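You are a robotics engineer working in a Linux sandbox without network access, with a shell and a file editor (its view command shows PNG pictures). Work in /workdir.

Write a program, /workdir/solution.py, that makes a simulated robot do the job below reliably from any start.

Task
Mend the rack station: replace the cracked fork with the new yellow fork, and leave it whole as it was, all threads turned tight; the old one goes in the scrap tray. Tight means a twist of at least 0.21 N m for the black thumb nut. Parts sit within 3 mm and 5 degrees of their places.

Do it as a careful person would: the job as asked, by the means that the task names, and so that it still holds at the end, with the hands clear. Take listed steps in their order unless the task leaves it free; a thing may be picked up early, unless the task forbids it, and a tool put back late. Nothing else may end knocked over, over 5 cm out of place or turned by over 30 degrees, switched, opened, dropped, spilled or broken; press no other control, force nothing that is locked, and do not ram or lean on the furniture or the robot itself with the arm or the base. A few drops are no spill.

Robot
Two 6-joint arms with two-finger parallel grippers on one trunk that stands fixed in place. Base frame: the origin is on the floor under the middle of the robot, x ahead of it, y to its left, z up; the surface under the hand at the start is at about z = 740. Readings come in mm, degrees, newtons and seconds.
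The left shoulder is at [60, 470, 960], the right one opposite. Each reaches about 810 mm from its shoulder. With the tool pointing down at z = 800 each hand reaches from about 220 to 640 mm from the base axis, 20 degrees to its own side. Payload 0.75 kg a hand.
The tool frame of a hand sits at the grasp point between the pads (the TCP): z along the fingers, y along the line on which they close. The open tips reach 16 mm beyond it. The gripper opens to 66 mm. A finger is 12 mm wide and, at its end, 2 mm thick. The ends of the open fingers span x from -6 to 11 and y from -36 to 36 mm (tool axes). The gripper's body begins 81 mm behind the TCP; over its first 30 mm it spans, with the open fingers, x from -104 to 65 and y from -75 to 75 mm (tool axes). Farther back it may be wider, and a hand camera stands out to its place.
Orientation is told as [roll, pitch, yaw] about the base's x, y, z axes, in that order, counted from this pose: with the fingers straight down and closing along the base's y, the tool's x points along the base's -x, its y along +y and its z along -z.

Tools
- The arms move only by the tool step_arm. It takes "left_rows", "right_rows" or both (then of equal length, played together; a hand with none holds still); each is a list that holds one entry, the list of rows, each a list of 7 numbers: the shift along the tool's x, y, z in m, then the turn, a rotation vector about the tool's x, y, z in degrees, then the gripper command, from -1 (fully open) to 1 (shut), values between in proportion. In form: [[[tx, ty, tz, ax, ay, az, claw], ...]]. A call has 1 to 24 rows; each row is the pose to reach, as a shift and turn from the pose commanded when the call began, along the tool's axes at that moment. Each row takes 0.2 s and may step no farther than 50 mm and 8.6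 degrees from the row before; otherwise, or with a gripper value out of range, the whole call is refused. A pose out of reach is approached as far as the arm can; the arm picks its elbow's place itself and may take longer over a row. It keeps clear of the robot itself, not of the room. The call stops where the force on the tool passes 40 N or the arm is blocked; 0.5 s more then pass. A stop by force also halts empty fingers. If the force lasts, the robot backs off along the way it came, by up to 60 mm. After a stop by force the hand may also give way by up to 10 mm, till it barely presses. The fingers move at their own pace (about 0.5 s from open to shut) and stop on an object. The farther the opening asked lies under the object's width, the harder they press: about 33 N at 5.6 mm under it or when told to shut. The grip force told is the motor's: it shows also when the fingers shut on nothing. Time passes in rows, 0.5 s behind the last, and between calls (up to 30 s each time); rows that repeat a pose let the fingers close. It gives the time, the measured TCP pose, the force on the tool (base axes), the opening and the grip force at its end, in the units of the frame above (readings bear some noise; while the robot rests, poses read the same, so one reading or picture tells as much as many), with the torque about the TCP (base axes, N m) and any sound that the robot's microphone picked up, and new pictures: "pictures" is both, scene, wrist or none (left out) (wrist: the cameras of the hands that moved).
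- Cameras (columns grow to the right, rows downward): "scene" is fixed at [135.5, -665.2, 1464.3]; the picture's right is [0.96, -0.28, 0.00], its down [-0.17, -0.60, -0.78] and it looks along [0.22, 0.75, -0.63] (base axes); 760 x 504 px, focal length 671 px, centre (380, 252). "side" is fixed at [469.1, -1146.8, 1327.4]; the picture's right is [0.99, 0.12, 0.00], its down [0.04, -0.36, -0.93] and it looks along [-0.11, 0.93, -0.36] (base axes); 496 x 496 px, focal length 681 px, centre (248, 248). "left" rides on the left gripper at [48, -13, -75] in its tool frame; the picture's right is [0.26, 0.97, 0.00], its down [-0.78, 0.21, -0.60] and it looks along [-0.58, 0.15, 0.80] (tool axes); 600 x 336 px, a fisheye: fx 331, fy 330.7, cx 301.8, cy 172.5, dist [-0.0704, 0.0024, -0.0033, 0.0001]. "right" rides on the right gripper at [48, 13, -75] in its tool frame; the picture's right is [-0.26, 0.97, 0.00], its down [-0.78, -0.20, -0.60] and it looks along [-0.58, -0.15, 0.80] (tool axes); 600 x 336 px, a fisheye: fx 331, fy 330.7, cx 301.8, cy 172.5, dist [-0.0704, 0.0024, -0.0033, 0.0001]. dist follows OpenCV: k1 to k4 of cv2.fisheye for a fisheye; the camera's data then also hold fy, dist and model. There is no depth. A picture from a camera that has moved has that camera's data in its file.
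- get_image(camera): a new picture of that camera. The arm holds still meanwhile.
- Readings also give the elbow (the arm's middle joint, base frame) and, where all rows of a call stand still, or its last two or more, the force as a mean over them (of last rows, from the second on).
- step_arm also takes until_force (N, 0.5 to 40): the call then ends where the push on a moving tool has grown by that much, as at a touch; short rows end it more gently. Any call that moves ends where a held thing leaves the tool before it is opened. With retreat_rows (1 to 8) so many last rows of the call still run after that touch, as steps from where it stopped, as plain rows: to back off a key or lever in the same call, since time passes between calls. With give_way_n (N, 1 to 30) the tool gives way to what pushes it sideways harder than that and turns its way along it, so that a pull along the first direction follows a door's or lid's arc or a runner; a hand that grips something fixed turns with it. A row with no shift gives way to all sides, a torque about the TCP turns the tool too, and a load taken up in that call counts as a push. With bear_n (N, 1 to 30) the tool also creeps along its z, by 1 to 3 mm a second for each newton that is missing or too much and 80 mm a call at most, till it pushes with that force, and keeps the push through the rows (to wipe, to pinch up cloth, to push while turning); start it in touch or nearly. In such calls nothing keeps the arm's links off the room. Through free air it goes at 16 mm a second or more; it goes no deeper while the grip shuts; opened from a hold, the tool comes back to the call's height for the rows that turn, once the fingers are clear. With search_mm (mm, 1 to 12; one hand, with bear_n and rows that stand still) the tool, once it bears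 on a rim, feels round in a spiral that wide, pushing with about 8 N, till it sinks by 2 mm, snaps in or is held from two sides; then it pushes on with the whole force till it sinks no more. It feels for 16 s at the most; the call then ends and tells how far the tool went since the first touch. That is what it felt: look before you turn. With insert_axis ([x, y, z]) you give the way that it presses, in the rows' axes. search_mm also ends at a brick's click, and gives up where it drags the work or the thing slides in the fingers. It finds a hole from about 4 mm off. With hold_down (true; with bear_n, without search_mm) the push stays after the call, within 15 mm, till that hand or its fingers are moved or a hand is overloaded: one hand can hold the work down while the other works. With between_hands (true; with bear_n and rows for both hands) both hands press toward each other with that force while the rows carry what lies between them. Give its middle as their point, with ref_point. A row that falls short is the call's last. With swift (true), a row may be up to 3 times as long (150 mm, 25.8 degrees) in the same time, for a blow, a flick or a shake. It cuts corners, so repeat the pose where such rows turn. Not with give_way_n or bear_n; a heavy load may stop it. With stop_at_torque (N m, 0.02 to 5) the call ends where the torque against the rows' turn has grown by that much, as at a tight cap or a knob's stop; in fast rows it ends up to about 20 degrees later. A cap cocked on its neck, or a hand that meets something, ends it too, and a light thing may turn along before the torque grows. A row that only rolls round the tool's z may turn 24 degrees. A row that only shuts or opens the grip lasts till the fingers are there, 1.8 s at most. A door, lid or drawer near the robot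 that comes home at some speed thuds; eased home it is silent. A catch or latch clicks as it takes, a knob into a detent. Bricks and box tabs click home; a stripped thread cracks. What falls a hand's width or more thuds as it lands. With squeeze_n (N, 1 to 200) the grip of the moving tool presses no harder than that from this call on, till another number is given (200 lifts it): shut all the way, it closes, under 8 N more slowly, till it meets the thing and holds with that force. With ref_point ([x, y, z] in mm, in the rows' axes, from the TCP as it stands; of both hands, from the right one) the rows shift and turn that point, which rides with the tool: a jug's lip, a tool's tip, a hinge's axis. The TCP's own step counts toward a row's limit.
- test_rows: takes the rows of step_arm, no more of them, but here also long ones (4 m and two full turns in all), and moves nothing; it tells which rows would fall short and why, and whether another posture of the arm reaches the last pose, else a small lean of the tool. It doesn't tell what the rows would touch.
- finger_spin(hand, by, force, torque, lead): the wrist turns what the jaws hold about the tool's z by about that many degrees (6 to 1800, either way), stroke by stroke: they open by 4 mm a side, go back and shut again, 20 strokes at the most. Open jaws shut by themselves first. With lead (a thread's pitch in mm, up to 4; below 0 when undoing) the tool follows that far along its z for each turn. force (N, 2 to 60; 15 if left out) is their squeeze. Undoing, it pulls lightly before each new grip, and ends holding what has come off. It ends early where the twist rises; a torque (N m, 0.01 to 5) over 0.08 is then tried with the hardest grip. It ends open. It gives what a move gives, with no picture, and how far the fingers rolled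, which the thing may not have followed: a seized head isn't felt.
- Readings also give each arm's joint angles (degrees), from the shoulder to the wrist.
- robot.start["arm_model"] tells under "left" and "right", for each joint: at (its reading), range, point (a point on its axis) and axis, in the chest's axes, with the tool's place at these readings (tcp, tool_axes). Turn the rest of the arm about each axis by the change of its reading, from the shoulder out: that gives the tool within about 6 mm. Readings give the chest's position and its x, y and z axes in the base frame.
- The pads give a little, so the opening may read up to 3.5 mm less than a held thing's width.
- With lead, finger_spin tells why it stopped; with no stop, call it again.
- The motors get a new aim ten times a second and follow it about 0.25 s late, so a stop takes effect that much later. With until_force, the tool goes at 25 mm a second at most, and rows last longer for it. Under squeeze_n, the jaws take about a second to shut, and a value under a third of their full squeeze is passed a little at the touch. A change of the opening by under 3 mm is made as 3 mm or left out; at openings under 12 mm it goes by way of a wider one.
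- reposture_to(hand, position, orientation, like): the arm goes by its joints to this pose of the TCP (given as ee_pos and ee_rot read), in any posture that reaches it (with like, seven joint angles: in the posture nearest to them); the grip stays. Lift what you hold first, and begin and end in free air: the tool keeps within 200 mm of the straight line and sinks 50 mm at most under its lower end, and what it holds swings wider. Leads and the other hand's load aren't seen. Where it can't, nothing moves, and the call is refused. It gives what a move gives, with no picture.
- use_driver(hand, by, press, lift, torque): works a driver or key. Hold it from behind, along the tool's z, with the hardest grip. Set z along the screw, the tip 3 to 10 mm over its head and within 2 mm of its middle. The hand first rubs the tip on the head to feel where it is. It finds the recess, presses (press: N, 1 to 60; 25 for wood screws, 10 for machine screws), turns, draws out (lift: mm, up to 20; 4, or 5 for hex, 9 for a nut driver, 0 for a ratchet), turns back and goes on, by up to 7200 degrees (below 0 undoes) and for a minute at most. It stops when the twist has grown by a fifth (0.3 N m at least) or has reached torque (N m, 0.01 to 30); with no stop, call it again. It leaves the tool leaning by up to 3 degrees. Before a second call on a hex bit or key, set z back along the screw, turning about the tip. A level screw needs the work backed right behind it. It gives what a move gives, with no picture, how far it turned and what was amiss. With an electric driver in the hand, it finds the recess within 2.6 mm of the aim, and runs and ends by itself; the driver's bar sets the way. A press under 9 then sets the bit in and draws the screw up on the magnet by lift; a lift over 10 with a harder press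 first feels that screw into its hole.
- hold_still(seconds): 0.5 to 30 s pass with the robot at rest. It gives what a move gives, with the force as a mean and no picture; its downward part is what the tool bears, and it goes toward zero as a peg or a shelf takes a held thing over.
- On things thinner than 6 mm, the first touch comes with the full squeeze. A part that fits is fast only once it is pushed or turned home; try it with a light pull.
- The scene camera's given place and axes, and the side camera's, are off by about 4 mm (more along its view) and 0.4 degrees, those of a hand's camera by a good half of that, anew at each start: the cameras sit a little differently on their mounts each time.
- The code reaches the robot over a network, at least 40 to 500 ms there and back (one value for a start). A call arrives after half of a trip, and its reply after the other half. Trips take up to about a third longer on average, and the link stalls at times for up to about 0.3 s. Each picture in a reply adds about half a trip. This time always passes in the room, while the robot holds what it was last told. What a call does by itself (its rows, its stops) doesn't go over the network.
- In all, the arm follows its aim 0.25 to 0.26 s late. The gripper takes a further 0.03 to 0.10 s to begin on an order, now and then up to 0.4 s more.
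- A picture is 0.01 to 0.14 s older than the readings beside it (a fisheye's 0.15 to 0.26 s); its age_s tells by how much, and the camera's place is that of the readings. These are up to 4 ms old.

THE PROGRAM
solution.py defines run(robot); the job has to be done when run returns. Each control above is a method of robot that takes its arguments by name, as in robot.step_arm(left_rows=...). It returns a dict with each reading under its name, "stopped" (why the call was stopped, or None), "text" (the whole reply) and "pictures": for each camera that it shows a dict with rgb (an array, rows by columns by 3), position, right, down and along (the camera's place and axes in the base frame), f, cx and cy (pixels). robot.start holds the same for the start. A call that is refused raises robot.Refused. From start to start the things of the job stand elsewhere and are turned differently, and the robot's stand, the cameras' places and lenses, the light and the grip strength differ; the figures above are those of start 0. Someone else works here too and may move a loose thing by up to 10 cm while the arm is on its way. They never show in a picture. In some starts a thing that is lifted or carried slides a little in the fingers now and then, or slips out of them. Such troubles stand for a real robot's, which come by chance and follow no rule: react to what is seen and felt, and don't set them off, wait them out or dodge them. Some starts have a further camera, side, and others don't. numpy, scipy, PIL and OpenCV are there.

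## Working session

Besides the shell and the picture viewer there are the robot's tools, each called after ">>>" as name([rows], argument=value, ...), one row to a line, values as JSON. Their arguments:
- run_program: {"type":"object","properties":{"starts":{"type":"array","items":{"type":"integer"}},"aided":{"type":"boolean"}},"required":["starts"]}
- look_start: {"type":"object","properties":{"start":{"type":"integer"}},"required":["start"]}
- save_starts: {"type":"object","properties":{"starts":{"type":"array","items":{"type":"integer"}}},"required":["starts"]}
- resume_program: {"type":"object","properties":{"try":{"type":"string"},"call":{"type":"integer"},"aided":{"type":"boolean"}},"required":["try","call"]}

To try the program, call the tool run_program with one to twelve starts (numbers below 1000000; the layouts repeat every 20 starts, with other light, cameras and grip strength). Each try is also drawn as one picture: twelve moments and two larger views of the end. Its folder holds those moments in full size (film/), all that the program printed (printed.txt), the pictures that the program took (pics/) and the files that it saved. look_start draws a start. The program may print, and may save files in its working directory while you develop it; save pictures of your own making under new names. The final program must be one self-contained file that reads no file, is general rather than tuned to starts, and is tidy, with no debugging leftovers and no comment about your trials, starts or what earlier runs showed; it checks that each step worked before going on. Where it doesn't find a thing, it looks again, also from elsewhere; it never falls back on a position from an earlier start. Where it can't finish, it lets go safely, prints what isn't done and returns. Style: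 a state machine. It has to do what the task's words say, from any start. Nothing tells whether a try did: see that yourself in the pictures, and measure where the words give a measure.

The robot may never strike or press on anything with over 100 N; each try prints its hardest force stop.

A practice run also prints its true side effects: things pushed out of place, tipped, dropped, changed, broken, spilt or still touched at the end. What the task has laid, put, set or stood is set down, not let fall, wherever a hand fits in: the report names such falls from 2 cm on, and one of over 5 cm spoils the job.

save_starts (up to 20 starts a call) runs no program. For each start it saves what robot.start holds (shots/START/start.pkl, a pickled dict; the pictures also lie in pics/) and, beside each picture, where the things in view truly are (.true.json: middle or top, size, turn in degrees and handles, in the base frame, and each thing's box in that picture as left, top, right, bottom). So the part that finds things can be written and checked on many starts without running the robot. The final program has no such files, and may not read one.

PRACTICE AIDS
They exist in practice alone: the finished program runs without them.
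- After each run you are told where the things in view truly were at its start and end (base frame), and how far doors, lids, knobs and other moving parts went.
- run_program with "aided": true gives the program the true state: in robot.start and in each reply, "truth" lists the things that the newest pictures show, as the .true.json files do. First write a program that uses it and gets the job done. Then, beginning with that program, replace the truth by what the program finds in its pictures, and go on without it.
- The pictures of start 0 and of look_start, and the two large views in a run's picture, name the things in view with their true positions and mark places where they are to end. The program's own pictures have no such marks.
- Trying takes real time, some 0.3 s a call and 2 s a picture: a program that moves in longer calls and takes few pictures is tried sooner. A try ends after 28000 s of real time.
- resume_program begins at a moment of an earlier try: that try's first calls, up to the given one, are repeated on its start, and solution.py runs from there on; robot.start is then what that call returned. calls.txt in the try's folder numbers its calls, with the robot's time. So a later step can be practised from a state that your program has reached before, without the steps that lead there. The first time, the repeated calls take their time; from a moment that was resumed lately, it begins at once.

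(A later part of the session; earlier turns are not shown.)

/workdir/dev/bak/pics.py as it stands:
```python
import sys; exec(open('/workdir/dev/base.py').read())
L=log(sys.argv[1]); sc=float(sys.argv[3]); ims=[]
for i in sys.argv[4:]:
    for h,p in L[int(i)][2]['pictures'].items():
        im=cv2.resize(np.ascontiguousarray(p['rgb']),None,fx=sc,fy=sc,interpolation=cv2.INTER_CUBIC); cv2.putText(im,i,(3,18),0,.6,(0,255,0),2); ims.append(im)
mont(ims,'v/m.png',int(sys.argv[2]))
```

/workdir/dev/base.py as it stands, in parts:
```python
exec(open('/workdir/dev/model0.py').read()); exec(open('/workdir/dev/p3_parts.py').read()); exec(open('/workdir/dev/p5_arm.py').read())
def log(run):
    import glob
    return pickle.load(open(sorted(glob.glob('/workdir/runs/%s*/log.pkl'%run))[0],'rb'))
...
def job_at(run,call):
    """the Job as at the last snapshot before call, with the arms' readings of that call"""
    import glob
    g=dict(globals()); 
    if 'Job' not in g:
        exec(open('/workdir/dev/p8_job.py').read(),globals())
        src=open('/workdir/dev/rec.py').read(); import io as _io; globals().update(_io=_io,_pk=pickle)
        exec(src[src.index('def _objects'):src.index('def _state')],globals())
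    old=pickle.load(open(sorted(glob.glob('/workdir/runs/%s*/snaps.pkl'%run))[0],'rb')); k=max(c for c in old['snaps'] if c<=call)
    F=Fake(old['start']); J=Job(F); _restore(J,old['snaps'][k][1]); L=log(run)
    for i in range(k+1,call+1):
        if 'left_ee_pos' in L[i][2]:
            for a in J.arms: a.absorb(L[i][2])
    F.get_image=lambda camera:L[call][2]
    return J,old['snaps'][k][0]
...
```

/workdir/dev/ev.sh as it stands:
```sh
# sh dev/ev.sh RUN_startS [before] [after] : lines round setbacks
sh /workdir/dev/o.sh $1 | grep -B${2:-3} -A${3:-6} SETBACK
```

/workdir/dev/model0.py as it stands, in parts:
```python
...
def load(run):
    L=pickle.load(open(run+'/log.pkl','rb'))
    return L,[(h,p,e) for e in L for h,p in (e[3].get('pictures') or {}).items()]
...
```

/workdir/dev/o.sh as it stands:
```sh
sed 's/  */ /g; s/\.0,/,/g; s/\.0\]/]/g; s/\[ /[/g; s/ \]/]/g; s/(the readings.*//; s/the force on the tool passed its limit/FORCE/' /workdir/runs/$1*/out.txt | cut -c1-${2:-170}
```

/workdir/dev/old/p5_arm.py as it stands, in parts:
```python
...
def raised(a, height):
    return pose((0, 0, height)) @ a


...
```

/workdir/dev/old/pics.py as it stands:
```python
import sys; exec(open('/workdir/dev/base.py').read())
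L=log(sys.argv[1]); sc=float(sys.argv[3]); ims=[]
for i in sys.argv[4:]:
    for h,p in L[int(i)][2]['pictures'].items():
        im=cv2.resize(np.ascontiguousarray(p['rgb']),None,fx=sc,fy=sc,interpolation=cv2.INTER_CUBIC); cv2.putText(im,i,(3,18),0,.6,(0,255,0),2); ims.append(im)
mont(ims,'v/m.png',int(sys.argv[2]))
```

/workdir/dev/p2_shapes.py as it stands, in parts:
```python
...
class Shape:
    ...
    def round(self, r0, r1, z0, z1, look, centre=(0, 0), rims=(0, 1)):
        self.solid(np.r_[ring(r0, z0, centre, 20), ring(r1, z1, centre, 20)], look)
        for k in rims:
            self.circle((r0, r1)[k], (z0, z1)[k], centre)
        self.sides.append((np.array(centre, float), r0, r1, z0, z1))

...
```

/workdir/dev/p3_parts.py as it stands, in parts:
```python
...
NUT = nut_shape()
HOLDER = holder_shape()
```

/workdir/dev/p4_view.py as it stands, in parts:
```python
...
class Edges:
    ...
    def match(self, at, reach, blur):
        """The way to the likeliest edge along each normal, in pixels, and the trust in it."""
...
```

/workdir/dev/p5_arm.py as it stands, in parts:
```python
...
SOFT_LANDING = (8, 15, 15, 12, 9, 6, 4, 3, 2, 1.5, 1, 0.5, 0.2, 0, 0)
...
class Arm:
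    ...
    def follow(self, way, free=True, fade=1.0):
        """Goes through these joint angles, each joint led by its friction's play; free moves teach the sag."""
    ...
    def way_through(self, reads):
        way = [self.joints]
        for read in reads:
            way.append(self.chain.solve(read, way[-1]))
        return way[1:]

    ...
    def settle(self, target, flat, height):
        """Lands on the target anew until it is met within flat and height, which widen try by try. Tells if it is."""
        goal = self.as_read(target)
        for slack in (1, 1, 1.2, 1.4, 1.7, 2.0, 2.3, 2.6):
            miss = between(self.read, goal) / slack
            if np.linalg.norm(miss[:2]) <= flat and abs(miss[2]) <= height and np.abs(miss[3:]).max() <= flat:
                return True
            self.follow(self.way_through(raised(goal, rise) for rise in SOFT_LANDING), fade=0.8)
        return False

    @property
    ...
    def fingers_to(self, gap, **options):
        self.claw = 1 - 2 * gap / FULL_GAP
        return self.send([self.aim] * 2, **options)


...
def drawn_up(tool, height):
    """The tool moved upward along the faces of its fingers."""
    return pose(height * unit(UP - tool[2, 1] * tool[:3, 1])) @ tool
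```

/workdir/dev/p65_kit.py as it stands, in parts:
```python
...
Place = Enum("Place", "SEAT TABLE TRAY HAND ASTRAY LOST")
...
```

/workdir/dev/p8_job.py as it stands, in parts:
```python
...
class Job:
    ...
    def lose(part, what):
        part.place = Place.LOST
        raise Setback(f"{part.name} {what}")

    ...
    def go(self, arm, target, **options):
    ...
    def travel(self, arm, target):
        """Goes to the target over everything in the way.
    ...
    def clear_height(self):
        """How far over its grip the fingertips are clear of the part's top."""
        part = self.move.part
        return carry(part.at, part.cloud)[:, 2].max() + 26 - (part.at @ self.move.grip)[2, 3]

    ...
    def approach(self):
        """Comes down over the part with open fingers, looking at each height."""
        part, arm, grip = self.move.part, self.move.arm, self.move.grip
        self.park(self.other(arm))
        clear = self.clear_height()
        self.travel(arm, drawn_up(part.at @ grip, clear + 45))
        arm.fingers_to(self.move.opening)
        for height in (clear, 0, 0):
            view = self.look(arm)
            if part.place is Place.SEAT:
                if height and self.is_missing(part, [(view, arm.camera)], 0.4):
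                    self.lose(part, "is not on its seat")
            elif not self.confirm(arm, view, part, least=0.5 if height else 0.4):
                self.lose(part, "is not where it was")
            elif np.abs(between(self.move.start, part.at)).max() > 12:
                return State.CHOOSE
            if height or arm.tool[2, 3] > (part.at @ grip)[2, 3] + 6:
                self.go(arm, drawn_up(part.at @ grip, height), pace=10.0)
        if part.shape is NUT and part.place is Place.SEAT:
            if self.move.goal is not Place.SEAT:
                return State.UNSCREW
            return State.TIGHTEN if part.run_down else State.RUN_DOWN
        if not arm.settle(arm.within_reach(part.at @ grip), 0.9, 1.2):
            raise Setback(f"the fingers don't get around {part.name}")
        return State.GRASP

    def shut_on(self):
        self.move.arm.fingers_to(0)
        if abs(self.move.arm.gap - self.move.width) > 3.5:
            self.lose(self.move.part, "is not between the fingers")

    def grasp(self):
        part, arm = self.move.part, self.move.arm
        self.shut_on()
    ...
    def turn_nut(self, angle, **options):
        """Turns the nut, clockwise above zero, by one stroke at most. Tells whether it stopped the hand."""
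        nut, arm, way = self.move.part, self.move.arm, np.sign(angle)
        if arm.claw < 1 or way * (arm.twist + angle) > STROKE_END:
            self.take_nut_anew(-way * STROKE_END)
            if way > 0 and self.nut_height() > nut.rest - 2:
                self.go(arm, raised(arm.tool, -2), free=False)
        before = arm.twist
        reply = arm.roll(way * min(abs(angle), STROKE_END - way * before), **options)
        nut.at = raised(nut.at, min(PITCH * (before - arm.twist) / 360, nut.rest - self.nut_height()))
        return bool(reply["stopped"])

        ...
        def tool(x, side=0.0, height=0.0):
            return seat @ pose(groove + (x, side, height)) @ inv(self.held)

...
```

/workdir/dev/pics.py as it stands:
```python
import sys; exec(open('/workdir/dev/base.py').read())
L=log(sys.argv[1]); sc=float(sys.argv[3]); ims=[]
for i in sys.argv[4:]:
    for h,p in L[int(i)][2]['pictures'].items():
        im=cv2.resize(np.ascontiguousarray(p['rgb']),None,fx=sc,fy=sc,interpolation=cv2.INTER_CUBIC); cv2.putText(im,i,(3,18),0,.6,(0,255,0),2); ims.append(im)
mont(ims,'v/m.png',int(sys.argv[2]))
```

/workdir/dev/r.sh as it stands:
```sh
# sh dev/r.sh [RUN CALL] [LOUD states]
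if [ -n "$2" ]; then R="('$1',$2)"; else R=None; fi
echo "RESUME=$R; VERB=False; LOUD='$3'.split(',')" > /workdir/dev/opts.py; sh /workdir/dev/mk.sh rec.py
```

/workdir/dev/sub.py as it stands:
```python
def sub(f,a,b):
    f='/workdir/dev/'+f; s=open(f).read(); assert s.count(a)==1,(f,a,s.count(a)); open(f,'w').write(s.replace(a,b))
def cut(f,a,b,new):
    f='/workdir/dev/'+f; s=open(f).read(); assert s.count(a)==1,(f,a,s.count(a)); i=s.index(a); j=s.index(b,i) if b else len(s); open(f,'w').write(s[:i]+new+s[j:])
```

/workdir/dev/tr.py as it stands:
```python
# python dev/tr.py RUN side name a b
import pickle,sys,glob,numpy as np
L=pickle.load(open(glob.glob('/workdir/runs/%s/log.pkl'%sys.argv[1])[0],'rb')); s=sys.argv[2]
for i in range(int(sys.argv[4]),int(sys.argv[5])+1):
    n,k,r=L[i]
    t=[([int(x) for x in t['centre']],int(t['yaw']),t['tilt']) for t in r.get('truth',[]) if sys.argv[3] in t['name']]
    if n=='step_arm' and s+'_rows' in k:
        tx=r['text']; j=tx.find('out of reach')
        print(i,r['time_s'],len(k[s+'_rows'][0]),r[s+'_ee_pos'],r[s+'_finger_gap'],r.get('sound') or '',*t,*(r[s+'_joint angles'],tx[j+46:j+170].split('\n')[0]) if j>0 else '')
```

```bash
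cd /workdir && python dev/tr.py 049_start34 right holder 50 58; python - <<'E'
import pickle,numpy as np
L=pickle.load(open('/workdir/runs/049_start18/log.pkl','rb'))
for i in range(624,646):
    n,k,r=L[i]
    if n=='step_arm' and 'right_rows' in k:
        print(i,len(k['right_rows'][0]),np.round(np.array(k['right_rows'][0][-1])*[1e3,1e3,1e3,1,1,1,1],1),r['right_ee_pos'],r['right_ee_rot'],r['right_ft_force'],r['right_joint angles'],r['right_finger_gap'])
    else: print(i,n)
print(L[635][2]['text'][:900])
E
```

```text
50 102.9 5 [335.7, -346.2, 839.1] 29.1  ([333, -348, 825], -90, 0)
51 104.8 5 [333.4, -357.2, 839.0] 29.1  ([331, -359, 825], -91, 1)
52 106.7 5 [331.8, -370.3, 838.6] 29.1  ([329, -372, 825], -91, 0)
53 108.3 4 [329.8, -379.9, 839.1] 29.1  ([327, -382, 825], -91, 0)
54 109.8 5 [329.7, -391.8, 841.1] 0.0  ([167, -512, 541], -105, 153)
55 111.4 2 [329.2, -392.0, 841.5] 66.0  ([10, -581, 21], -34, 90)
56 114.0 9 [330.0, -395.9, 893.9] 66.0  ([10, -581, 21], -34, 90)
57 115.8 4 [330.7, -397.7, 904.5] 66.0  ([10, -581, 21], -34, 90)
58 117.4 4 [323.7, -393.4, 924.2] 66.0  ([10, -581, 21], -34, 90)
624 6 [ -5.9   3.9 -46.6  -0.5  -2.3  -1.   -0.3] [453.6, -106.2, 892.3] [5.0, -2.3, 44.8] [1.4, 2.4, -1.0] [40.8, 39.2, 0.0, 63.0, 5.3, 75.9, -5.4] 44.3
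625 7 [-62.7  74.1 -15.4  -0.1  -3.7  -3.5  -0.3] [450.4, -12.9, 933.1] [4.7, -7.4, 47.6] [-0.2, -0.8, 0.0] [47.9, 54.3, 0.0, 27.4, 4.7, 91.0, 0.3] 44.3
626 2 [ 0.   0.   0.   0.   0.   0.  -0.3] [450.7, -12.5, 932.3] [4.7, -7.5, 47.6] [1.3, 1.2, 1.2] [48.0, 54.3, 0.0, 27.5, 4.7, 90.7, 0.3] 44.3
627 get_image
628 8 [  3.5 -12.3  46.3  -0.    2.4   1.4  -0.3] [455.2, -11.3, 888.5] [4.7, -5.7, 47.2] [-1.0, -1.3, 0.8] [47.7, 57.9, 0.0, 28.6, 4.7, 87.8, 0.3] 44.3
629 get_image
630 6 [ 6.5 -2.5 26.8  0.   1.6  0.5 -0.3] [453.4, -13.9, 860.6] [4.6, -4.0, 47.0] [0.8, 0.5, 0.8] [47.7, 59.0, 0.0, 31.8, 4.6, 85.2, 0.3] 44.3
631 get_image
632 10 [   0.     0.     0.     0.    -0.  -160.3   -0.3] [423.1, -9.3, 850.8] [-5.3, -3.0, -152.9] [-24.9, -19.9, 7.0] [49.7, 59.5, 0.0, 32.6, 6.1, 88.5, -157.5] 45.1
633 get_image
634 15 [  2.5  -5.9 -15.1   0.8   1.   -0.6  -0.3] [423.4, -9.5, 855.6] [-5.6, -2.8, -152.0] [-14.3, -9.5, 7.0] [49.6, 59.2, 0.0, 32.4, 6.3, 88.9, -158.5] 44.9
635 15 [ 6.3  4.  -2.9  0.1  1.2  0.1 -0.3] [423.0, -10.2, 854.5] [-5.2, -3.7, -151.8] [1.6, 1.4, 1.2] [49.6, 60.6, 0.0, 29.9, 6.2, 91.0, -158.4] 44.5
636 16 [ 31.2  19.6 -23.8   1.4   7.5   1.2  -0.3] [423.6, -9.5, 854.3] [-5.8, -3.0, -152.4] [-19.0, -12.8, 5.9] [49.5, 59.5, 0.0, 32.1, 6.5, 89.0, -158.1] 45.1
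637 15 [ 6.6  4.2 -3.4  0.   1.3  0.  -0.3] [423.0, -10.1, 852.2] [-5.5, -3.6, -152.5] [2.0, 2.6, 4.2] [49.5, 60.1, 0.0, 31.3, 6.4, 89.8, -157.9] 44.5
638 16 [ 37.4  23.3 -30.2   1.1   8.7   0.6  -0.3] [422.9, -10.2, 854.2] [-5.7, -3.5, -152.3] [3.6, 2.9, 4.0] [49.5, 59.8, 0.0, 31.4, 6.6, 89.8, -158.2] 44.4
639 16 [ 37.6  23.5 -28.2   0.9   8.6   0.8  -0.3] [423.3, -10.1, 853.9] [-5.5, -4.1, -152.2] [1.7, 2.1, 3.1] [49.4, 61.5, 0.0, 28.3, 6.6, 92.0, -158.1] 44.5
640 16 [ 36.9  23.5 -28.8   1.1   9.2   0.8  -0.3] [423.5, -10.0, 853.3] [-5.5, -3.9, -152.4] [1.8, 2.1, 1.7] [49.5, 60.9, 0.0, 29.4, 6.6, 91.2, -157.9] 44.5
641 16 [ 36.8  23.3 -29.2   1.1   9.    0.6  -0.3] [423.1, -10.2, 852.5] [-5.4, -4.0, -152.3] [-0.2, -0.9, 0.7] [49.5, 60.9, 0.0, 29.7, 6.5, 91.0, -158.0] 44.4
642 2 [ 0.   0.   0.   0.   0.   0.  -0.3] [423.1, -10.3, 852.5] [-5.4, -4.0, -152.3] [-2.0, -1.0, 1.2] [49.5, 60.9, 0.0, 29.7, 6.5, 91.0, -158.0] 44.4
643 9 [  8.1   4.7 -72.    1.9   5.5   0.3  -0.3] [437.2, -13.3, 911.6] [-7.1, 0.7, -152.9] [2.2, 3.3, -1.0] [48.3, 56.0, 0.0, 27.9, 6.4, 92.7, -158.4] 44.3
644 24 [ 27.5  13.7 -31.   11.3   0.9 157.1  -0.3] [467.9, -16.4, 949.8] [4.3, -11.6, 49.0] [-2.5, -2.2, -1.0] [46.5, 52.7, 0.0, 27.7, 4.8, 88.3, -2.7] 44.3
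645 3 [-0.2 -0.2 -0.3  0.  -0.1  2.8 -0.3] [469.2, -16.8, 942.3] [4.6, -11.2, 46.2] [4.8, 5.7, 0.2] [46.4, 52.8, 0.0, 28.8, 4.6, 87.2, -0.1] 44.3
time_s: 1376.9
left_ee_pos: [226.4, 324.0, 1030.0]
left_ee_rot: [2.7, 1.1, -66.9]
left_ft_force: [0.4, -0.2, -0.3]
left_torque: [0.02, 0.01, -0.03]
left_finger_gap: 39.5
left_finger_force: 0.0
left_joint angles: [43.9, -26.0, 0.0, 121.0, -3.0, 85.0, -22.8]
left_elbow: [3.9, 524.0, 1256.0]
right_ee_pos: [423.0, -10.2, 854.5]
right_ee_rot: [-5.2, -3.7, -151.8]
right_ft_force: [1.6, 1.4, 1.2]
right_torque: [0.01, -0.01, -0.03]
right_finger_gap: 44.5
right_finger_force: 0.7
right_joint angles: [49.6, 60.6, 0.0, 29.9, 6.2, 91.0, -158.4]
right_elbow: [248.0, -249.1, 1055.1]
right joints allow a turn about the tool's z of: [330.0, -10.0]
chest position: [-0.0, -0.1, 960.2]
chest axes: [[1.0, 0.0001, 0.0], [-0.0001, 1.0, 0.0001], [0.0, -0.0001, 1.0]]
stops so far: 1, the hardest at 40 N
stopped in row 3 (right hand): the force on the tool passed its limit at 40 N (the readings are from after the
```

View /workdir/runs/049_start34/film.png

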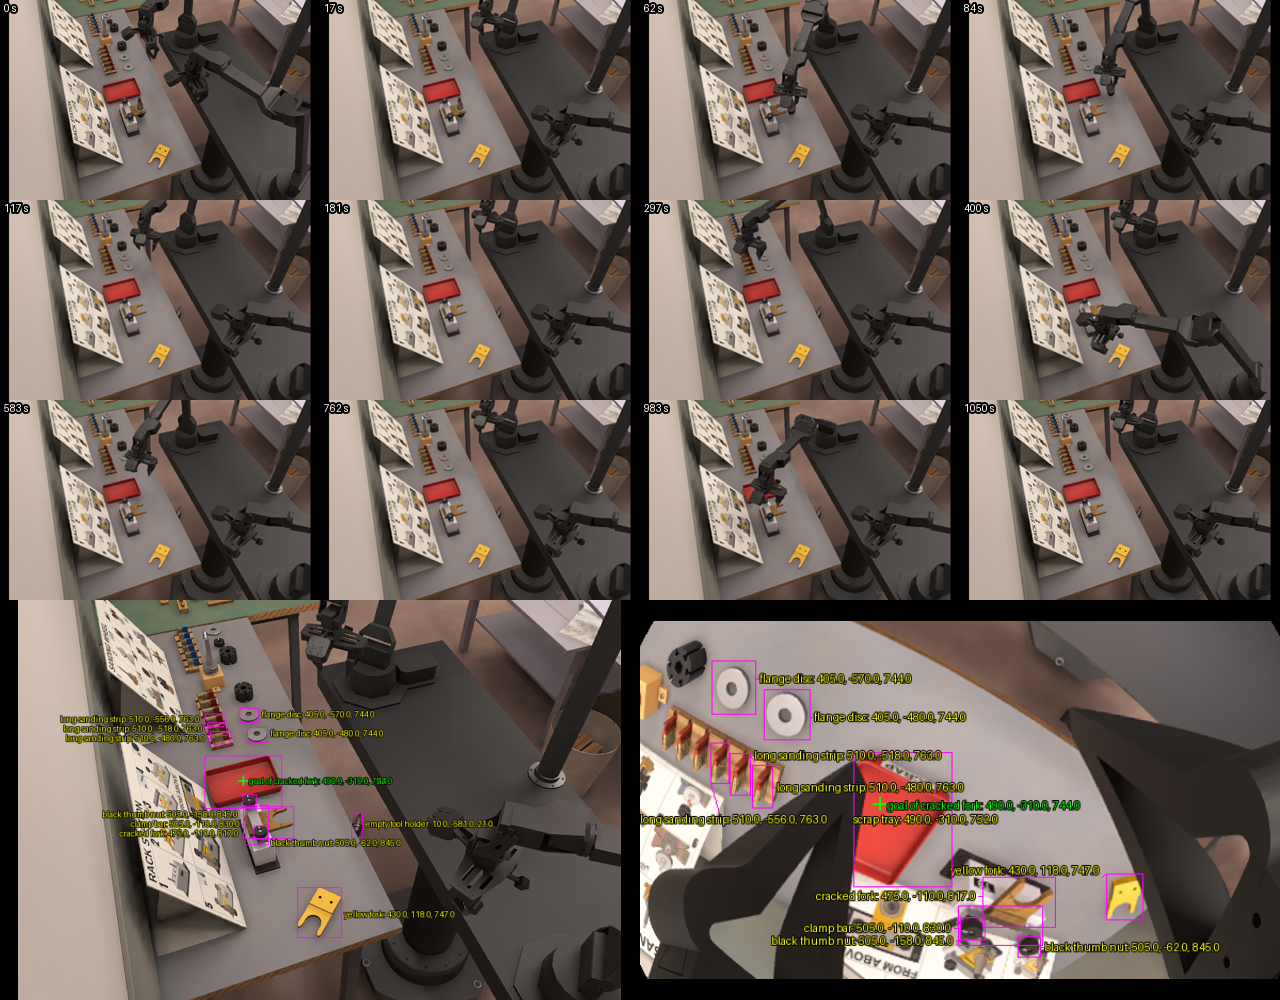

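```bash
cd /workdir && python dev/pics.py 049_start18 2 1 631 633 && cat > dev/slips.py <<'E'
import pickle,glob,numpy as np,sys
for d in sorted(glob.glob('/workdir/runs/0[3-9]*')):
    if d[-12:].split('/')[-1][:3] in('036','037','038','039','041','042','043') or d.split('/')[-1][:3]<(sys.argv[1] if len(sys.argv)>1 else '0'): continue
    try: L=pickle.load(open(d+'/log.pkl','rb'))
    except: continue
    for i,e in enumerate(L):
        if e and e[2].get('stopped') and 'left the tool' in e[2]['stopped']:
            s='left' if 'left_rows' in e[1] else 'right'; j=i-1
            while L[j][0]!='step_arm': j-=1
            a,b=L[j][2],e[2]
            if not a.get('truth'): continue
            t=min([t for t in a['truth'] if any(w in t['name'] for w in('thumb','fork','holder','bar')) and 'scrap' not in t['name']],key=lambda t:np.linalg.norm(np.array(t['centre'])-a[s+'_ee_pos']))
            off=np.array(t['centre'])-a[s+'_ee_pos']; exp=np.array(b[s+'_ee_pos'])+off; o=[]
            for r in (b,L[i+1][2],L[i+3][2]):
                c=[u for u in r['truth'] if u['name']==t['name'] and not any(u['centre']==v['centre'] for v in a['truth'] if v is not t)]
                o+=[((np.array(u['centre'])-exp).astype(int).tolist(),u['tilt']) for u in c]
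            print(d.split('/')[-1],i,t['name'][-9:],'z',int(exp[2]),'yaw',b[s+'_ee_rot'][2],'row',b['stopped'][15:17],'/',len(e[1][s+'_rows'][0]),'gap',b[s+'_finger_gap'],o)
E
python dev/slips.py; grep -n "HOLDER" dev/p3_parts.py | head; grep -n -A14 "^HOLDER" dev/p3_parts.py | head -40
```

```text
39:HOLDER_SEAT = 28.0
134:HOLDER = holder_shape()
39:HOLDER_SEAT = 28.0
40-TRAY_FLOOR = 4.0
41-TABLE_Z = 740.0
42-
43-
44-def base_shape():
45-    shape = Shape()
46-    shape.box(-29.8, 29.8, -84.8, 84.8, 0, 6.2, BLACK)
47-    shape.box(-24.6, 24.6, -65.6, 65.6, 6.2, BLOCK_TOP, WHITE)
48-    label = [(-24.7, -60.3, 38.7), (-24.7, -25.8, 38.7), (-24.7, -25.8, 55.3), (-24.7, -60.3, 55.3)]
49-    shape.solid(label + [(x + 0.02, y, z) for x, y, z in label], BLACK)
50-    for a, b in zip(label, label[1:] + label[:1]):
51-        shape.edge(a, b)
52-    for side in (-1, 1):
53-        shape.round(3.9, 3.9, BLOCK_TOP, STUD_TOP, STEEL, (0, side * STUD_Y))
--
134:HOLDER = holder_shape()
135-
136-Traceback (most recent call last):
  File "/workdir/dev/slips.py", line 15, in <module>
    c=[u for u in r['truth'] if u['name']==t['name'] and not any(u['centre']==v['centre'] for v in a['truth'] if v is not t)]
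                                                             ~~~^^^^^^^^^^^^^^^^^^^^^^^^^^^^^^^^^^^^^^^^^^^^^^^^^^^^^^^^^^^^
  File "/workdir/dev/slips.py", line 15, in <genexpr>
    c=[u for u in r['truth'] if u['name']==t['name'] and not any(u['centre']==v['centre'] for v in a['truth'] if v is not t)]
                                                                              ~^^^^^^^^^^
KeyError: 'centre'
```

View /workdir/v/m.png

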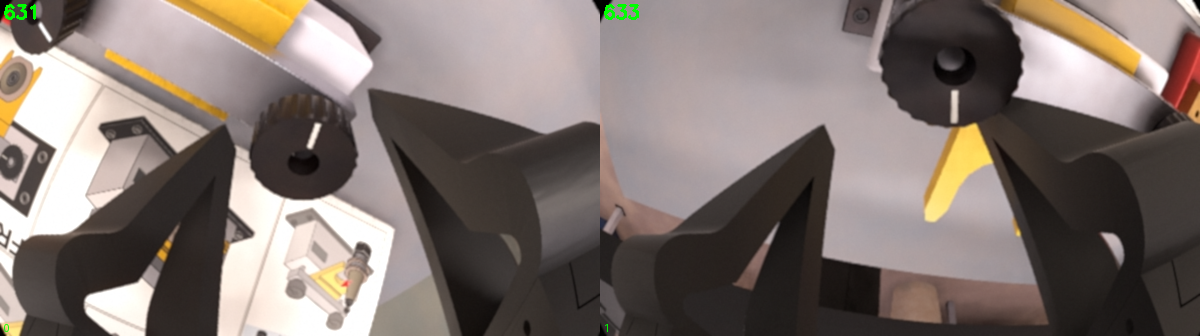

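```bash
cd /workdir && sed -i "s/not any(u\['centre'\]==v\['centre'\]/not any(u['centre']==v.get('centre')/" dev/slips.py && python dev/slips.py; grep -n -A22 "^def holder_shape" dev/p3_parts.py;  grep -n -A16 "^def nut_shape" dev/p3_parts.py; grep -n -A22 "^def fingers" dev/p*.py
```

```text
032_start5 183 clamp bar z 895 yaw -93.5 row 11 / 13 gap 0.0 [([-89, -42, -139], 68), ([-106, -53, -149], 180), ([-106, -53, -149], 180)]
034_start9 244 llow fork z 872 yaw -5.4 row 6  / 7 gap 0.0 [([-4, 5, -125], 0), ([-4, 5, -125], 0), ([-4, 5, -125], 0)]
035_start21 303 thumb nut z 765 yaw -16.6 row 7  / 8 gap 0.0 [([0, -1, -16], 0), ([0, -1, -16], 0), ([0, -1, -16], 0)]
035_start21 323 thumb nut z 859 yaw -32.9 row 3  / 8 gap 0.0 [([8, 44, -110], 0), ([8, 44, -110], 0), ([8, 44, -110], 0)]
040_start21 235 clamp bar z 867 yaw -87.6 row 11 / 13 gap 0.0 [([0, 1, -37], 0), ([0, 1, -37], 0), ([0, 1, -37], 0)]
040_start21 272 clamp bar z 867 yaw -87.2 row 10 / 13 gap 0.0 [([0, 0, -37], 0), ([0, 0, -37], 0), ([0, 0, -37], 0)]
040_start9 242 cked fork z 877 yaw 6.8 row 6  / 7 gap 0.0 [([-67, 8, -130], 0), ([-67, 8, -130], 0), ([-67, 8, -130], 0)]
044_start63 134 thumb nut z 875 yaw -164.1 row 5  / 6 gap 0.0 [([-485, -110, -814], 81), ([-1396, -165, -860], 90), ([-1931, -22, -860], 90)]
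044_start66 400 clamp bar z 772 yaw -80.7 row 5  / 5 gap 0.0 [([-1, 1, -26], 0), ([-1, 1, -26], 0), ([-1, 1, -26], 0)]
044_start72 135 thumb nut z 876 yaw 107.0 row 8  / 14 gap 0.0 [([-147, -52, -127], 180), ([-147, -52, -127], 180), ([-147, -52, -127], 180)]
049_start34 54 ol holder z 827 yaw 68.8 row 5  / 5 gap 0.0 [([-159, -118, -286], 153), ([-316, -187, -806], 90), ([-316, -187, -806], 90)]
049_start65 415 thumb nut z 858 yaw 115.6 row 6  / 14 gap 0.0 [([7, -3, -5], 0), ([7, -3, -5], 0), ([7, -3, -5], 0)]
92:def holder_shape():
93-    """Origin under the nose; the flanges' flats face along x."""
94-    shape = Shape()
95-    rim = np.clip(ring(23.4, 0, count=24), (-21.1, -24, 0), (21.1, 24, 0))
96-    for z0, z1 in ((35.3, 37.8), (52.3, 55.0)):
97-        shape.solid(np.r_[rim + (0, 0, z0), rim + (0, 0, z1)], BEIGE)
98-        for z in (z0, z1):
99-            shape.circle(23.4, z, keep=lambda points: np.abs(points[:, 0]) < 20.5)
100-            for x in (-21.1, 21.1):
101-                shape.edge((x, -10, z), (x, 10, z), density=2)
102-    shape.round(15.4, 15.4, 0, 4.2, BLACK, rims=(0,))
103-    shape.prism([(y, x) for x, y, _ in ring(19.75, 0, count=6)], 4.2, 24, BLACK)
104-    shape.round(14, 14, 24, 35.3, DARK_STEEL, rims=())
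105-    shape.round(18, 18, 37.8, 52.3, DARK_STEEL, rims=())
106-    shape.round(16, 8.65, 55, 104.5, OLIVE)
107-    shape.round(7.95, 7.95, 104.5, 108.1, BLACK, rims=(1,))
108-    shape.round(4.1, 4.1, 108.1, 117.2, BLACK, rims=())
109-    shape.round(4.1, 6.1, 117.2, 119.8, BLACK, rims=())
110-    shape.round(6.1, 6.1, 119.8, 121.9, BLACK)
111-    shape.round(6.1, 3.7, 121.9, 125, BLACK, rims=(1,))
112-    return shape
113-
114-
84:def nut_shape():
85-    """Origin under the hub."""
86-    shape = Shape(1.5)
87-    shape.round(8.05, 8.05, 0, 7.1, BLACK, rims=(0,))
88-    shape.round(14.7, 14.7, 7.1, 19, BLACK)
89-    return shape
90-
91-
92-def holder_shape():
93-    """Origin under the nose; the flanges' flats face along x."""
94-    shape = Shape()
95-    rim = np.clip(ring(23.4, 0, count=24), (-21.1, -24, 0), (21.1, 24, 0))
96-    for z0, z1 in ((35.3, 37.8), (52.3, 55.0)):
97-        shape.solid(np.r_[rim + (0, 0, z0), rim + (0, 0, z1)], BEIGE)
98-        for z in (z0, z1):
99-            shape.circle(23.4, z, keep=lambda points: np.abs(points[:, 0]) < 20.5)
100-            for x in (-21.1, 21.1):
dev/p3_parts.py:21:def fingers(gap):
dev/p3_parts.py-22-    """The fingers in the tool's frame."""
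dev/p3_parts.py-23-    group = []
dev/p3_parts.py-24-    for side, (blade, knuckle) in FINGERS.items():
dev/p3_parts.py-25-        group.append((blade, pose((0, side * gap / 2, 0))))
dev/p3_parts.py-26-        group.append((knuckle, pose((16.3, side * gap / 2, -52.8), turn((-90 * side, 0, 0)))))
dev/p3_parts.py-27-    return group
dev/p3_parts.py-28-
dev/p3_parts.py-29-
dev/p3_parts.py-30-# The station's frame: origin on the table under the block's middle, the fork reaching out along -x.
dev/p3_parts.py-31-BLOCK_TOP = 70.0
dev/p3_parts.py-32-BAR_SEAT = 84.0
dev/p3_parts.py-33-NUT_SEAT = 96.0
dev/p3_parts.py-34-STUD_TOP = 110.5
dev/p3_parts.py-35-PIN_TOP = 80.0
dev/p3_parts.py-36-STUD_Y = 48.0
dev/p3_parts.py-37-PIN_Y = 14.0
dev/p3_parts.py-38-SLOT_X = -60.0
dev/p3_parts.py-39-HOLDER_SEAT = 28.0
dev/p3_parts.py-40-TRAY_FLOOR = 4.0
dev/p3_parts.py-41-TABLE_Z = 740.0
dev/p3_parts.py-42-
dev/p3_parts.py-43-
```

```bash
cd /workdir && sh dev/ev.sh 035_start17 4 3; python - <<'E'
import pickle
L=pickle.load(open('/workdir/runs/035_start17/log.pkl','rb'))
prev=None
for i,(n,k,r) in enumerate(L):
    if n!='step_arm': continue
    s='left' if 'left_rows' in k else 'right'
    h=[t for t in r.get('truth',[]) if 'holder' in t['name']]
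    if h and abs(h[0]['centre'][0]-r[s+'_ee_pos'][0])+abs(h[0]['centre'][1]-r[s+'_ee_pos'][1])<60 and r[s+'_finger_gap']<40:
        print(i,r['time_s'],len(k[s+'_rows'][0]),r[s+'_ee_pos'],r[s+'_finger_gap'],r[s+'_finger_force'],h[0]['centre'],h[0]['tilt'],r['stopped'])
E
python dev/tr.py 049_start65 left thumb 412 417;python dev/tr.py 049_start65 right thumb 412 417; sh dev/ev.sh 049_start65 4 8
```

```text
11 == the tool holder left grip [0] ~0 532 SEAT -> TABLE [28.2 270.2] t=17
28 SETBACK Setback('the tool holder has left the hand')
28 RECOVER
30 SEARCH
32 pick holder 0.80 (array([302.1, 39.6]), 0)
21 39.7 2 [344.2, 35.8, 842.3] 29.7 32.8 [344.0, 41.0, 831.0] 0 None
23 41.7 5 [340.3, 35.5, 842.4] 29.4 33.1 [340.0, 41.0, 831.0] 0 None
24 43.6 6 [331.2, 35.7, 842.5] 29.4 33.0 [331.0, 41.0, 831.0] 0 None
25 45.4 6 [324.5, 36.8, 842.3] 29.4 32.9 [325.0, 42.0, 831.0] 0 None
26 47.2 6 [315.7, 37.5, 841.2] 29.4 33.3 [315.0, 43.0, 830.0] 4 None
27 49.0 6 [305.9, 35.8, 842.6] 29.4 0.1 [307.0, 48.0, 805.0] 1 None
28 50.9 6 [300.8, 37.8, 841.5] 21.8 33.1 [303.0, 48.0, 803.0] 3 None
490 928.0 2 [301.9, 40.8, 815.7] 29.0 33.1 [301.0, 51.0, 803.0] 0 None
492 930.7 8 [300.4, 44.0, 824.6] 29.0 32.5 [299.0, 54.0, 812.0] 1 None
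493 932.5 6 [301.5, 42.7, 830.9] 29.0 33.3 [300.0, 53.0, 818.0] 0 None
494 934.2 5 [300.0, 46.6, 871.2] 29.0 32.7 [298.0, 56.0, 858.0] 1 None
495 935.6 4 [286.7, 31.2, 879.1] 29.0 32.6 [285.0, 41.0, 866.0] 0 None
496 937.0 4 [285.8, 28.9, 857.0] 29.0 33.0 [285.0, 39.0, 844.0] 0 None
498 939.9 8 [300.9, 31.0, 844.2] 29.0 33.0 [300.0, 41.0, 831.0] 0 None
500 944.1 15 [310.3, 30.3, 844.7] 29.0 33.7 [309.0, 40.0, 832.0] 1 None
501 947.7 15 [309.5, 29.9, 844.5] 29.0 33.1 [308.0, 40.0, 832.0] 0 None
502 951.5 16 [316.8, 29.5, 845.2] 29.0 33.0 [315.0, 39.0, 832.0] 1 None
503 955.2 15 [322.8, 27.4, 844.8] 29.0 33.1 [321.0, 37.0, 832.0] 1 None
504 959.0 16 [332.1, 30.7, 844.8] 29.0 33.8 [331.0, 40.0, 832.0] 1 None
505 962.9 16 [342.6, 29.7, 844.2] 29.0 33.2 [341.0, 39.0, 832.0] 1 None
506 966.7 16 [347.9, 29.9, 844.3] 29.0 33.3 [346.0, 39.0, 832.0] 1 None
507 968.7 7 [347.7, 29.9, 844.0] 29.0 32.8 [346.0, 40.0, 831.0] 1 None
508 970.6 6 [347.4, 29.8, 844.0] 29.0 33.2 [346.0, 40.0, 831.0] 0 None
412 733.8 15 [455.2, -16.6, 869.7] 43.8  ([455, -12, 853], 43, 0) ([366, -148, 749], -47, 0)
413 735.4 2 [455.5, -16.7, 874.4] 28.3  ([455, -12, 853], 43, 0) ([366, -148, 749], -47, 0)
414 736.8 4 [455.4, -16.8, 879.1] 28.3  ([455, -12, 857], 43, 0) ([366, -148, 749], -47, 0)
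415 738.5 14 [447.7, -13.7, 880.3] 0.0  ([455, -12, 853], -62, 0) ([366, -148, 749], -47, 0)
416 739.2 1 [446.5, -16.4, 883.6] 0.0  ([455, -12, 853], -62, 0) ([366, -148, 749], -47, 0)
417 740.4 2 [445.6, -17.5, 883.9] 43.6  ([455, -12, 853], -62, 0) ([366, -148, 749], -47, 0)
```

```bash
cd /workdir && sh dev/o.sh 049_start65 | sed -n 12,30p; python - <<'E'
import pickle,numpy as np
L=pickle.load(open('/workdir/runs/049_start65/log.pkl','rb'))
for i in range(404,440):
    n,k,r=L[i]
    if n=='step_arm' and 'right_rows' in k:
        t=[t for t in r['truth'] if 'thumb' in t['name']][0]
        print(i,len(k['right_rows'][0]),np.round(np.array(k['right_rows'][0][-1])*[1e3,1e3,1e3,1,1,1,1],1),r['right_ee_pos'],r['right_ft_force'],r['right_joint angles'][3],r['right_finger_gap'],t['centre'][2],t['yaw'],'OOR' if 'out of reach' in r['text'] else '')
E
```

```text
331 LOWER_ON
359 placed [1. -0.5 0. -0. 0. 0.2] true-belief [-1 -1 0] yaw 1 tilt 0/0
359 == the left nut right grip [2] ~24 532 TABLE -> SEAT [-0. 48.] t=651
372 LOWER_ON
402 placed [0.2 -0. 8. 0. -0. -0.] true-belief [0 0 -1] yaw 0 tilt 0/0
402 == the left nut right grip [] ~4 603 SEAT -> SEAT [-0. 48.] t=719
409 RUN_DOWN
415 ! stopped in row 6 (right hand): the held thing left the tool; the commanded pose is now the 
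471 == the right nut right grip [0] ~0 553 TABLE -> SEAT [0. -48.] t=871
494 LOWER_ON
516 placed [0.1 -0.3 8. 0. 0. -0.] true-belief [0 0 0] yaw 0 tilt 0/0
516 == the right nut right grip [] ~0 550 SEAT -> SEAT [0. -48.] t=939
524 RUN_DOWN
567 == the left nut right grip [] ~5 601 SEAT -> SEAT [-0. 48.] t=1036
575 TIGHTEN
599 == the right nut right grip [] ~0 550 SEAT -> SEAT [0. -48.] t=1100
607 TIGHTEN
629 == the tool holder left grip [3] ~20 560 TABLE -> SEAT [-60. 0.] t=1137
643 SLIDE_IN
404 2 [ 0.   0.   0.   0.   0.   0.  -0.3] [454.7, -17.7, 939.1] [-3.6, -4.9, -1.3] 26.3 43.8 853.0 43.0 
406 8 [ 4.6 -3.8 45.9 -0.4  2.9 -0.4 -0.3] [455.5, -15.2, 893.9] [-2.2, -2.5, 0.2] 24.6 43.8 853.0 43.0 
408 6 [ 4.3 -2.4 17.   0.3  0.7  1.3 -0.3] [453.2, -18.6, 862.3] [1.8, 1.9, -0.5] 30.5 43.8 853.0 43.0 
410 10 [   0.     0.     0.    -0.     0.  -157.3   -0.3] [453.6, -18.8, 865.2] [2.2, 2.5, -1.2] 30.1 43.8 853.0 43.0 
412 15 [ 2.1 -0.6 -6.8  0.1  0.9  0.3 -0.3] [455.2, -16.6, 869.7] [5.4, 5.1, -0.4] 30.6 43.8 853.0 43.0 
413 2 [0. 0. 0. 0. 0. 0. 1.] [455.5, -16.7, 874.4] [3.3, 3.7, 3.8] 29.7 28.3 853.0 43.0 
414 4 [ 0.8 -0.2 -3.7  0.1  0.3 -0.   1. ] [455.4, -16.8, 879.1] [-2.5, -4.1, -1.5] 28.9 28.3 857.0 43.0 
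415 14 [  0.    0.    0.    0.    0.  -40.6   1. ] [447.7, -13.7, 880.3] [2.5, 5.9, 3.4] 30.1 0.0 853.0 -62.0 
416 1 [ -2.6   0.9 -13.8   1.   -0.7  -0.2   1. ] [446.5, -16.4, 883.6] [4.6, 5.6, 0.8] 31.7 0.0 853.0 -62.0 
417 2 [ 0.   0.   0.   0.   0.   0.  -0.3] [445.6, -17.5, 883.9] [-0.1, 0.1, -0.9] 32.2 43.6 853.0 -62.0 
418 13 [   0.     0.     0.    -0.    -0.  -132.6   -0.3] [446.0, -17.5, 884.0] [1.3, 1.4, -0.4] 32.4 43.6 853.0 -62.0 
420 15 [-1.2  8.6 10.4 -0.1  0.  -0.6 -0.3] [456.0, -21.7, 874.0] [5.3, 5.5, 0.0] 32.6 43.6 853.0 -62.0 
421 15 [ 1.2 -1.   1.1 -0.1 -0.  -0.1 -0.3] [456.8, -21.3, 873.5] [4.5, 3.9, -0.5] 32.3 43.6 853.0 -62.0 
422 15 [ 1.1 -1.1  1.1  0.  -0.  -0.1 -0.3] [454.8, -19.0, 879.9] [-3.2, -2.7, -0.4] 30.4 43.6 853.0 -62.0 
423 15 [ 0.6 -0.2  4.6  0.  -0.1  0.1 -0.3] [454.5, -18.0, 868.3] [0.3, 0.3, -1.3] 31.1 43.6 853.0 -62.0 
424 2 [0. 0. 0. 0. 0. 0. 1.] [454.7, -18.1, 868.4] [1.8, 2.8, -0.6] 31.2 28.6 853.0 -63.0 
425 6 [   0.    0.    0.   -0.   -0. -130.    1.] [455.8, -17.5, 871.7] [-0.2, 1.1, -1.9] 30.0 28.3 856.0 65.0 
426 2 [ 0.   0.   0.   0.   0.   0.  -0.3] [455.3, -18.2, 873.4] [-2.4, -1.3, -0.8] 29.7 44.4 853.0 68.0 
427 12 [  0.    0.    0.    0.    0.  170.7  -0.3] [455.9, -18.0, 871.9] [3.0, 2.6, -0.4] 30.1 44.4 853.0 68.0 
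429 15 [ 0.  -0.4 -0.5 -0.2  0.1  0.3 -0.3] [456.3, -17.0, 878.8] [0.4, 1.4, -0.3] 29.2 44.4 853.0 68.0 
430 15 [-0.9 -0.   3.7 -0.1 -0.1 -0.1 -0.3] [454.8, -18.8, 862.9] [5.3, 5.6, -0.8] 32.3 44.4 853.0 68.0 
431 15 [ 0.4 -0.9 -3.1  0.1  0.1 -0.1 -0.3] [454.9, -17.9, 867.2] [2.6, 2.4, -0.9] 31.0 44.4 853.0 68.0 
432 2 [0. 0. 0. 0. 0. 0. 1.] [454.5, -17.9, 867.6] [0.9, 0.9, 0.1] 31.0 28.5 853.0 68.0 
433 4 [-0.7  0.6  3.8 -0.1 -0.2 -0.1  1. ] [454.6, -18.0, 872.4] [-3.5, -4.2, -0.8] 30.2 28.5 858.0 68.0 
434 14 [  0.   0.   0.   0.   0. -40.   1.] [455.0, -17.4, 867.7] [0.0, 0.8, -5.5] 30.7 28.3 853.0 112.0 
435 2 [ 0.   0.   0.   0.   0.   0.  -0.3] [454.7, -18.3, 868.1] [-1.3, -0.5, -0.5] 30.6 44.2 853.0 111.0 
436 17 [ 0.   0.   0.  -0.  -0.  40.4 -0.3] [454.8, -17.3, 865.8] [4.1, 3.8, -1.1] 31.2 44.2 853.0 111.0 
438 15 [ 1.1 -1.2 -4.9  0.1  0.3  0.3 -0.3] [454.9, -16.6, 879.6] [-2.3, -1.9, -0.1] 29.6 44.2 853.0 111.0 
439 15 [-0.3  0.5  4.8 -0.1 -0.1  0.1 -0.3] [455.2, -16.9, 863.9] [4.7, 4.7, -0.5] 31.5 44.2 853.0 111.0 
```

```bash
cd /workdir && for d in runs/03[345]_* runs/04[049]_*; do echo -n "${d#runs/} "; grep -h "nut.*SEAT -> SEAT" $d/out.txt | awk '{printf "%s/%s%s,%s ", substr($4,1,1),substr($6,1,1),$9,$10}'; grep -h -A1 -E "RUN_DOWN|TIGHTEN" $d/out.txt >/dev/null; python - $d <<'E'
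import sys,re
L=open(sys.argv[1]+'/out.txt').read().split('\n'); out=[]
st=[(int(l.split()[0]),l) for l in L if re.match(r'\d+ (==|[A-Z_]+$|END)',l)]
for (a,l),(b,_) in zip(st,st[1:]):
    if l.endswith('RUN_DOWN') or l.endswith('TIGHTEN'): out.append(b-a)
print(out)
E
done
```

```text
033_start0 l/l~0,605 r/r~0,585 l/l~0,605 r/r~0,585 [30, 42, 29, 10]
033_start2 l/l~0,555 r/r~7,587 l/l~0,555 r/r~7,587 [30, 42, 25, 31]
033_start3 []
033_start4 []
033_start6 l/l~0,511 r/l~0,574 l/l~0,511 r/l~0,574 [37, 47, 18, 17]
033_start7 l/r~4,590 r/r~0,538 l/r~4,592 r/r~0,538 [38, 42, 22, 17]
034_start10 l/r~4,600 r/r~0,546 l/r~5,598 r/r~0,546 [33, 42, 23, 18]
034_start11 l/r~0,577 r/r~0,505 l/r~0,577 r/r~0,505 [30, 48, 32, 20]
034_start3 []
034_start4 l/l~0,558 r/r~0,553 l/l~0,558 r/r~0,553 [29, 53, 23, 20]
034_start8 l/r~0,540 r/r~0,473 l/r~0,540 r/r~0,473 [32, 45, 24, 16]
034_start9 l/l~0,571 r/r~0,543 l/l~0,571 r/r~0,543 [30, 46, 27, 22]
035_start12 l/l~0,490 r/l~0,560 l/l~0,490 r/l~0,560 [38, 42, 22, 17]
035_start13 l/l~0,567 r/r~0,550 l/l~0,567 r/r~0,550 [32, 56, 18, 12]
035_start15 l/l~0,527 r/l~0,593 l/l~0,527 r/l~0,593 [38, 47, 16, 20]
035_start16 l/l~0,555 r/r~6,587 l/l~0,555 r/r~6,587 [29, 49, 19, 20]
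035_start17 l/l~0,535 r/r~0,577 l/l~0,535 r/r~0,577 [34, 45, 23, 16]
035_start18 []
035_start19 l/l~0,561 r/r~8,595 l/l~0,561 r/r~8,595 [30, 46, 32, 39]
035_start21 l/l~0,588 r/r~0,579 l/l~0,588 r/r~0,579 [31, 60, 27, 13]
035_start22 l/l~0,554 r/r~7,580 l/l~0,554 r/r~6,582 [30, 44, 26, 21]
035_start23 l/r~3,597 r/r~0,533 l/r~3,599 r/r~0,533 [36, 54, 33, 14]
035_start25 l/l~11,566 r/r~0,542 l/l~12,564 r/r~0,542 [35, 43, 34, 17]
035_start34 l/r~5,601 r/r~0,557 l/r~5,601 r/r~0,557 [33, 54, 33, 14]
040_start13 l/l~0,567 r/r~0,550 l/l~0,567 r/r~0,550 [31, 55, 23, 16]
040_start15 l/l~0,528 r/l~0,593 l/l~0,528 r/l~0,593 [37, 47, 17, 16]
040_start17 l/l~0,534 r/r~0,577 l/l~0,534 r/r~0,577 [37, 44, 18, 11]
040_start21 l/l~0,588 r/r~0,579 l/l~0,588 r/r~0,579 [32, 42, 33, 16]
040_start34 []
040_start9 l/l~0,571 r/r~0,542 l/l~0,571 r/r~0,542 [30, 46, 26, 15]
044_start60 l/l~0,599 r/r~0,579 l/l~0,599 r/r~0,579 [26, 43, 94, 14]
044_start63 []
044_start66 l/l~0,514 r/l~0,578 l/l~0,514 r/l~0,578 [37, 52, 17, 15]
044_start72 l/l~0,489 r/l~0,560 l/l~0,489 r/l~0,560 [30, 56, 25, 14]
049_start16 l/l~0,555 r/r~6,587 l/l~0,555 r/r~6,587 [28, 49, 27, 52]
049_start18 l/r~4,611 r/r~0,555 l/r~4,611 l/r~4,609 r/r~0,555 [30, 44, 10, 41, 19]
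049_start3 l/r~3,608 r/r~0,551 l/r~3,608 r/r~0,551 [42, 54, 33, 12]
049_start34 []
049_start65 l/r~4,603 r/r~0,550 l/r~5,601 r/r~0,550 [62, 43, 24, 22]
049_start69 l/l~0,560 r/r~0,548 l/l~0,560 r/r~0,548 [39, 43, 24, 52]
```

```bash
cd /workdir && python - <<'E'
exec(open('dev/sub.py').read())
sub('p8_job.py','''        clear = self.clear_height()
        self.travel(arm, drawn_up(part.at @ grip, clear + 45))
''','''        to_spin = part.shape is NUT and part.place is Place.SEAT
        clear, hover = self.clear_height(), 9.0 if to_spin else 0.0
        self.travel(arm, drawn_up(part.at @ grip, clear + 45))
''')
sub('p8_job.py','''            if height or arm.tool[2, 3] > (part.at @ grip)[2, 3] + 6:
                self.go(arm, drawn_up(part.at @ grip, height), pace=10.0)
        if part.shape is NUT and part.place is Place.SEAT:
''','''            if height or arm.tool[2, 3] > (part.at @ grip)[2, 3] + hover + 6:
                self.go(arm, drawn_up(part.at @ grip, max(height, hover)), pace=10.0)
        if to_spin:
''')
sub('p8_job.py','''    def shut_on(self):
        self.move.arm.fingers_to(0)
        if abs(self.move.arm.gap - self.move.width) > 3.5:
            self.lose(self.move.part, "is not between the fingers")
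''','''    def shut_on(self):
        """Grips the part; the holder with a short stroke, lest the fingers snap at its cone if it slides down."""
        part, arm, width = self.move.part, self.move.arm, self.move.width
        arm.fingers_to(width - 5.5 if part.shape is HOLDER else 0)
        if abs(arm.gap - width) > 3.5:
            self.lose(part, "is not between the fingers")
''')
sub('p8_job.py','''                self.go(arm, raised(arm.tool, -2), free=False)
''','''                self.go(arm, raised(arm.tool, (nut.at @ self.move.grip)[2, 3] - arm.tool[2, 3] - 5), free=False)
''')
sub('p5_arm.py','''            self.follow(self.way_through(raised(goal, rise) for rise in SOFT_LANDING), fade=0.8)
        return False
''','''            if self.follow(self.way_through(raised(goal, rise) for rise in SOFT_LANDING), fade=0.8)["stopped"]:
                break
        return False
''')
E
sh dev/r.sh "" "" ""; grep -n "arm.claw" dev/p8_job.py
```

```text
414:        if arm.claw > 0:
429:        if arm.claw < 1 or way * (arm.twist + angle) > STROKE_END:
```

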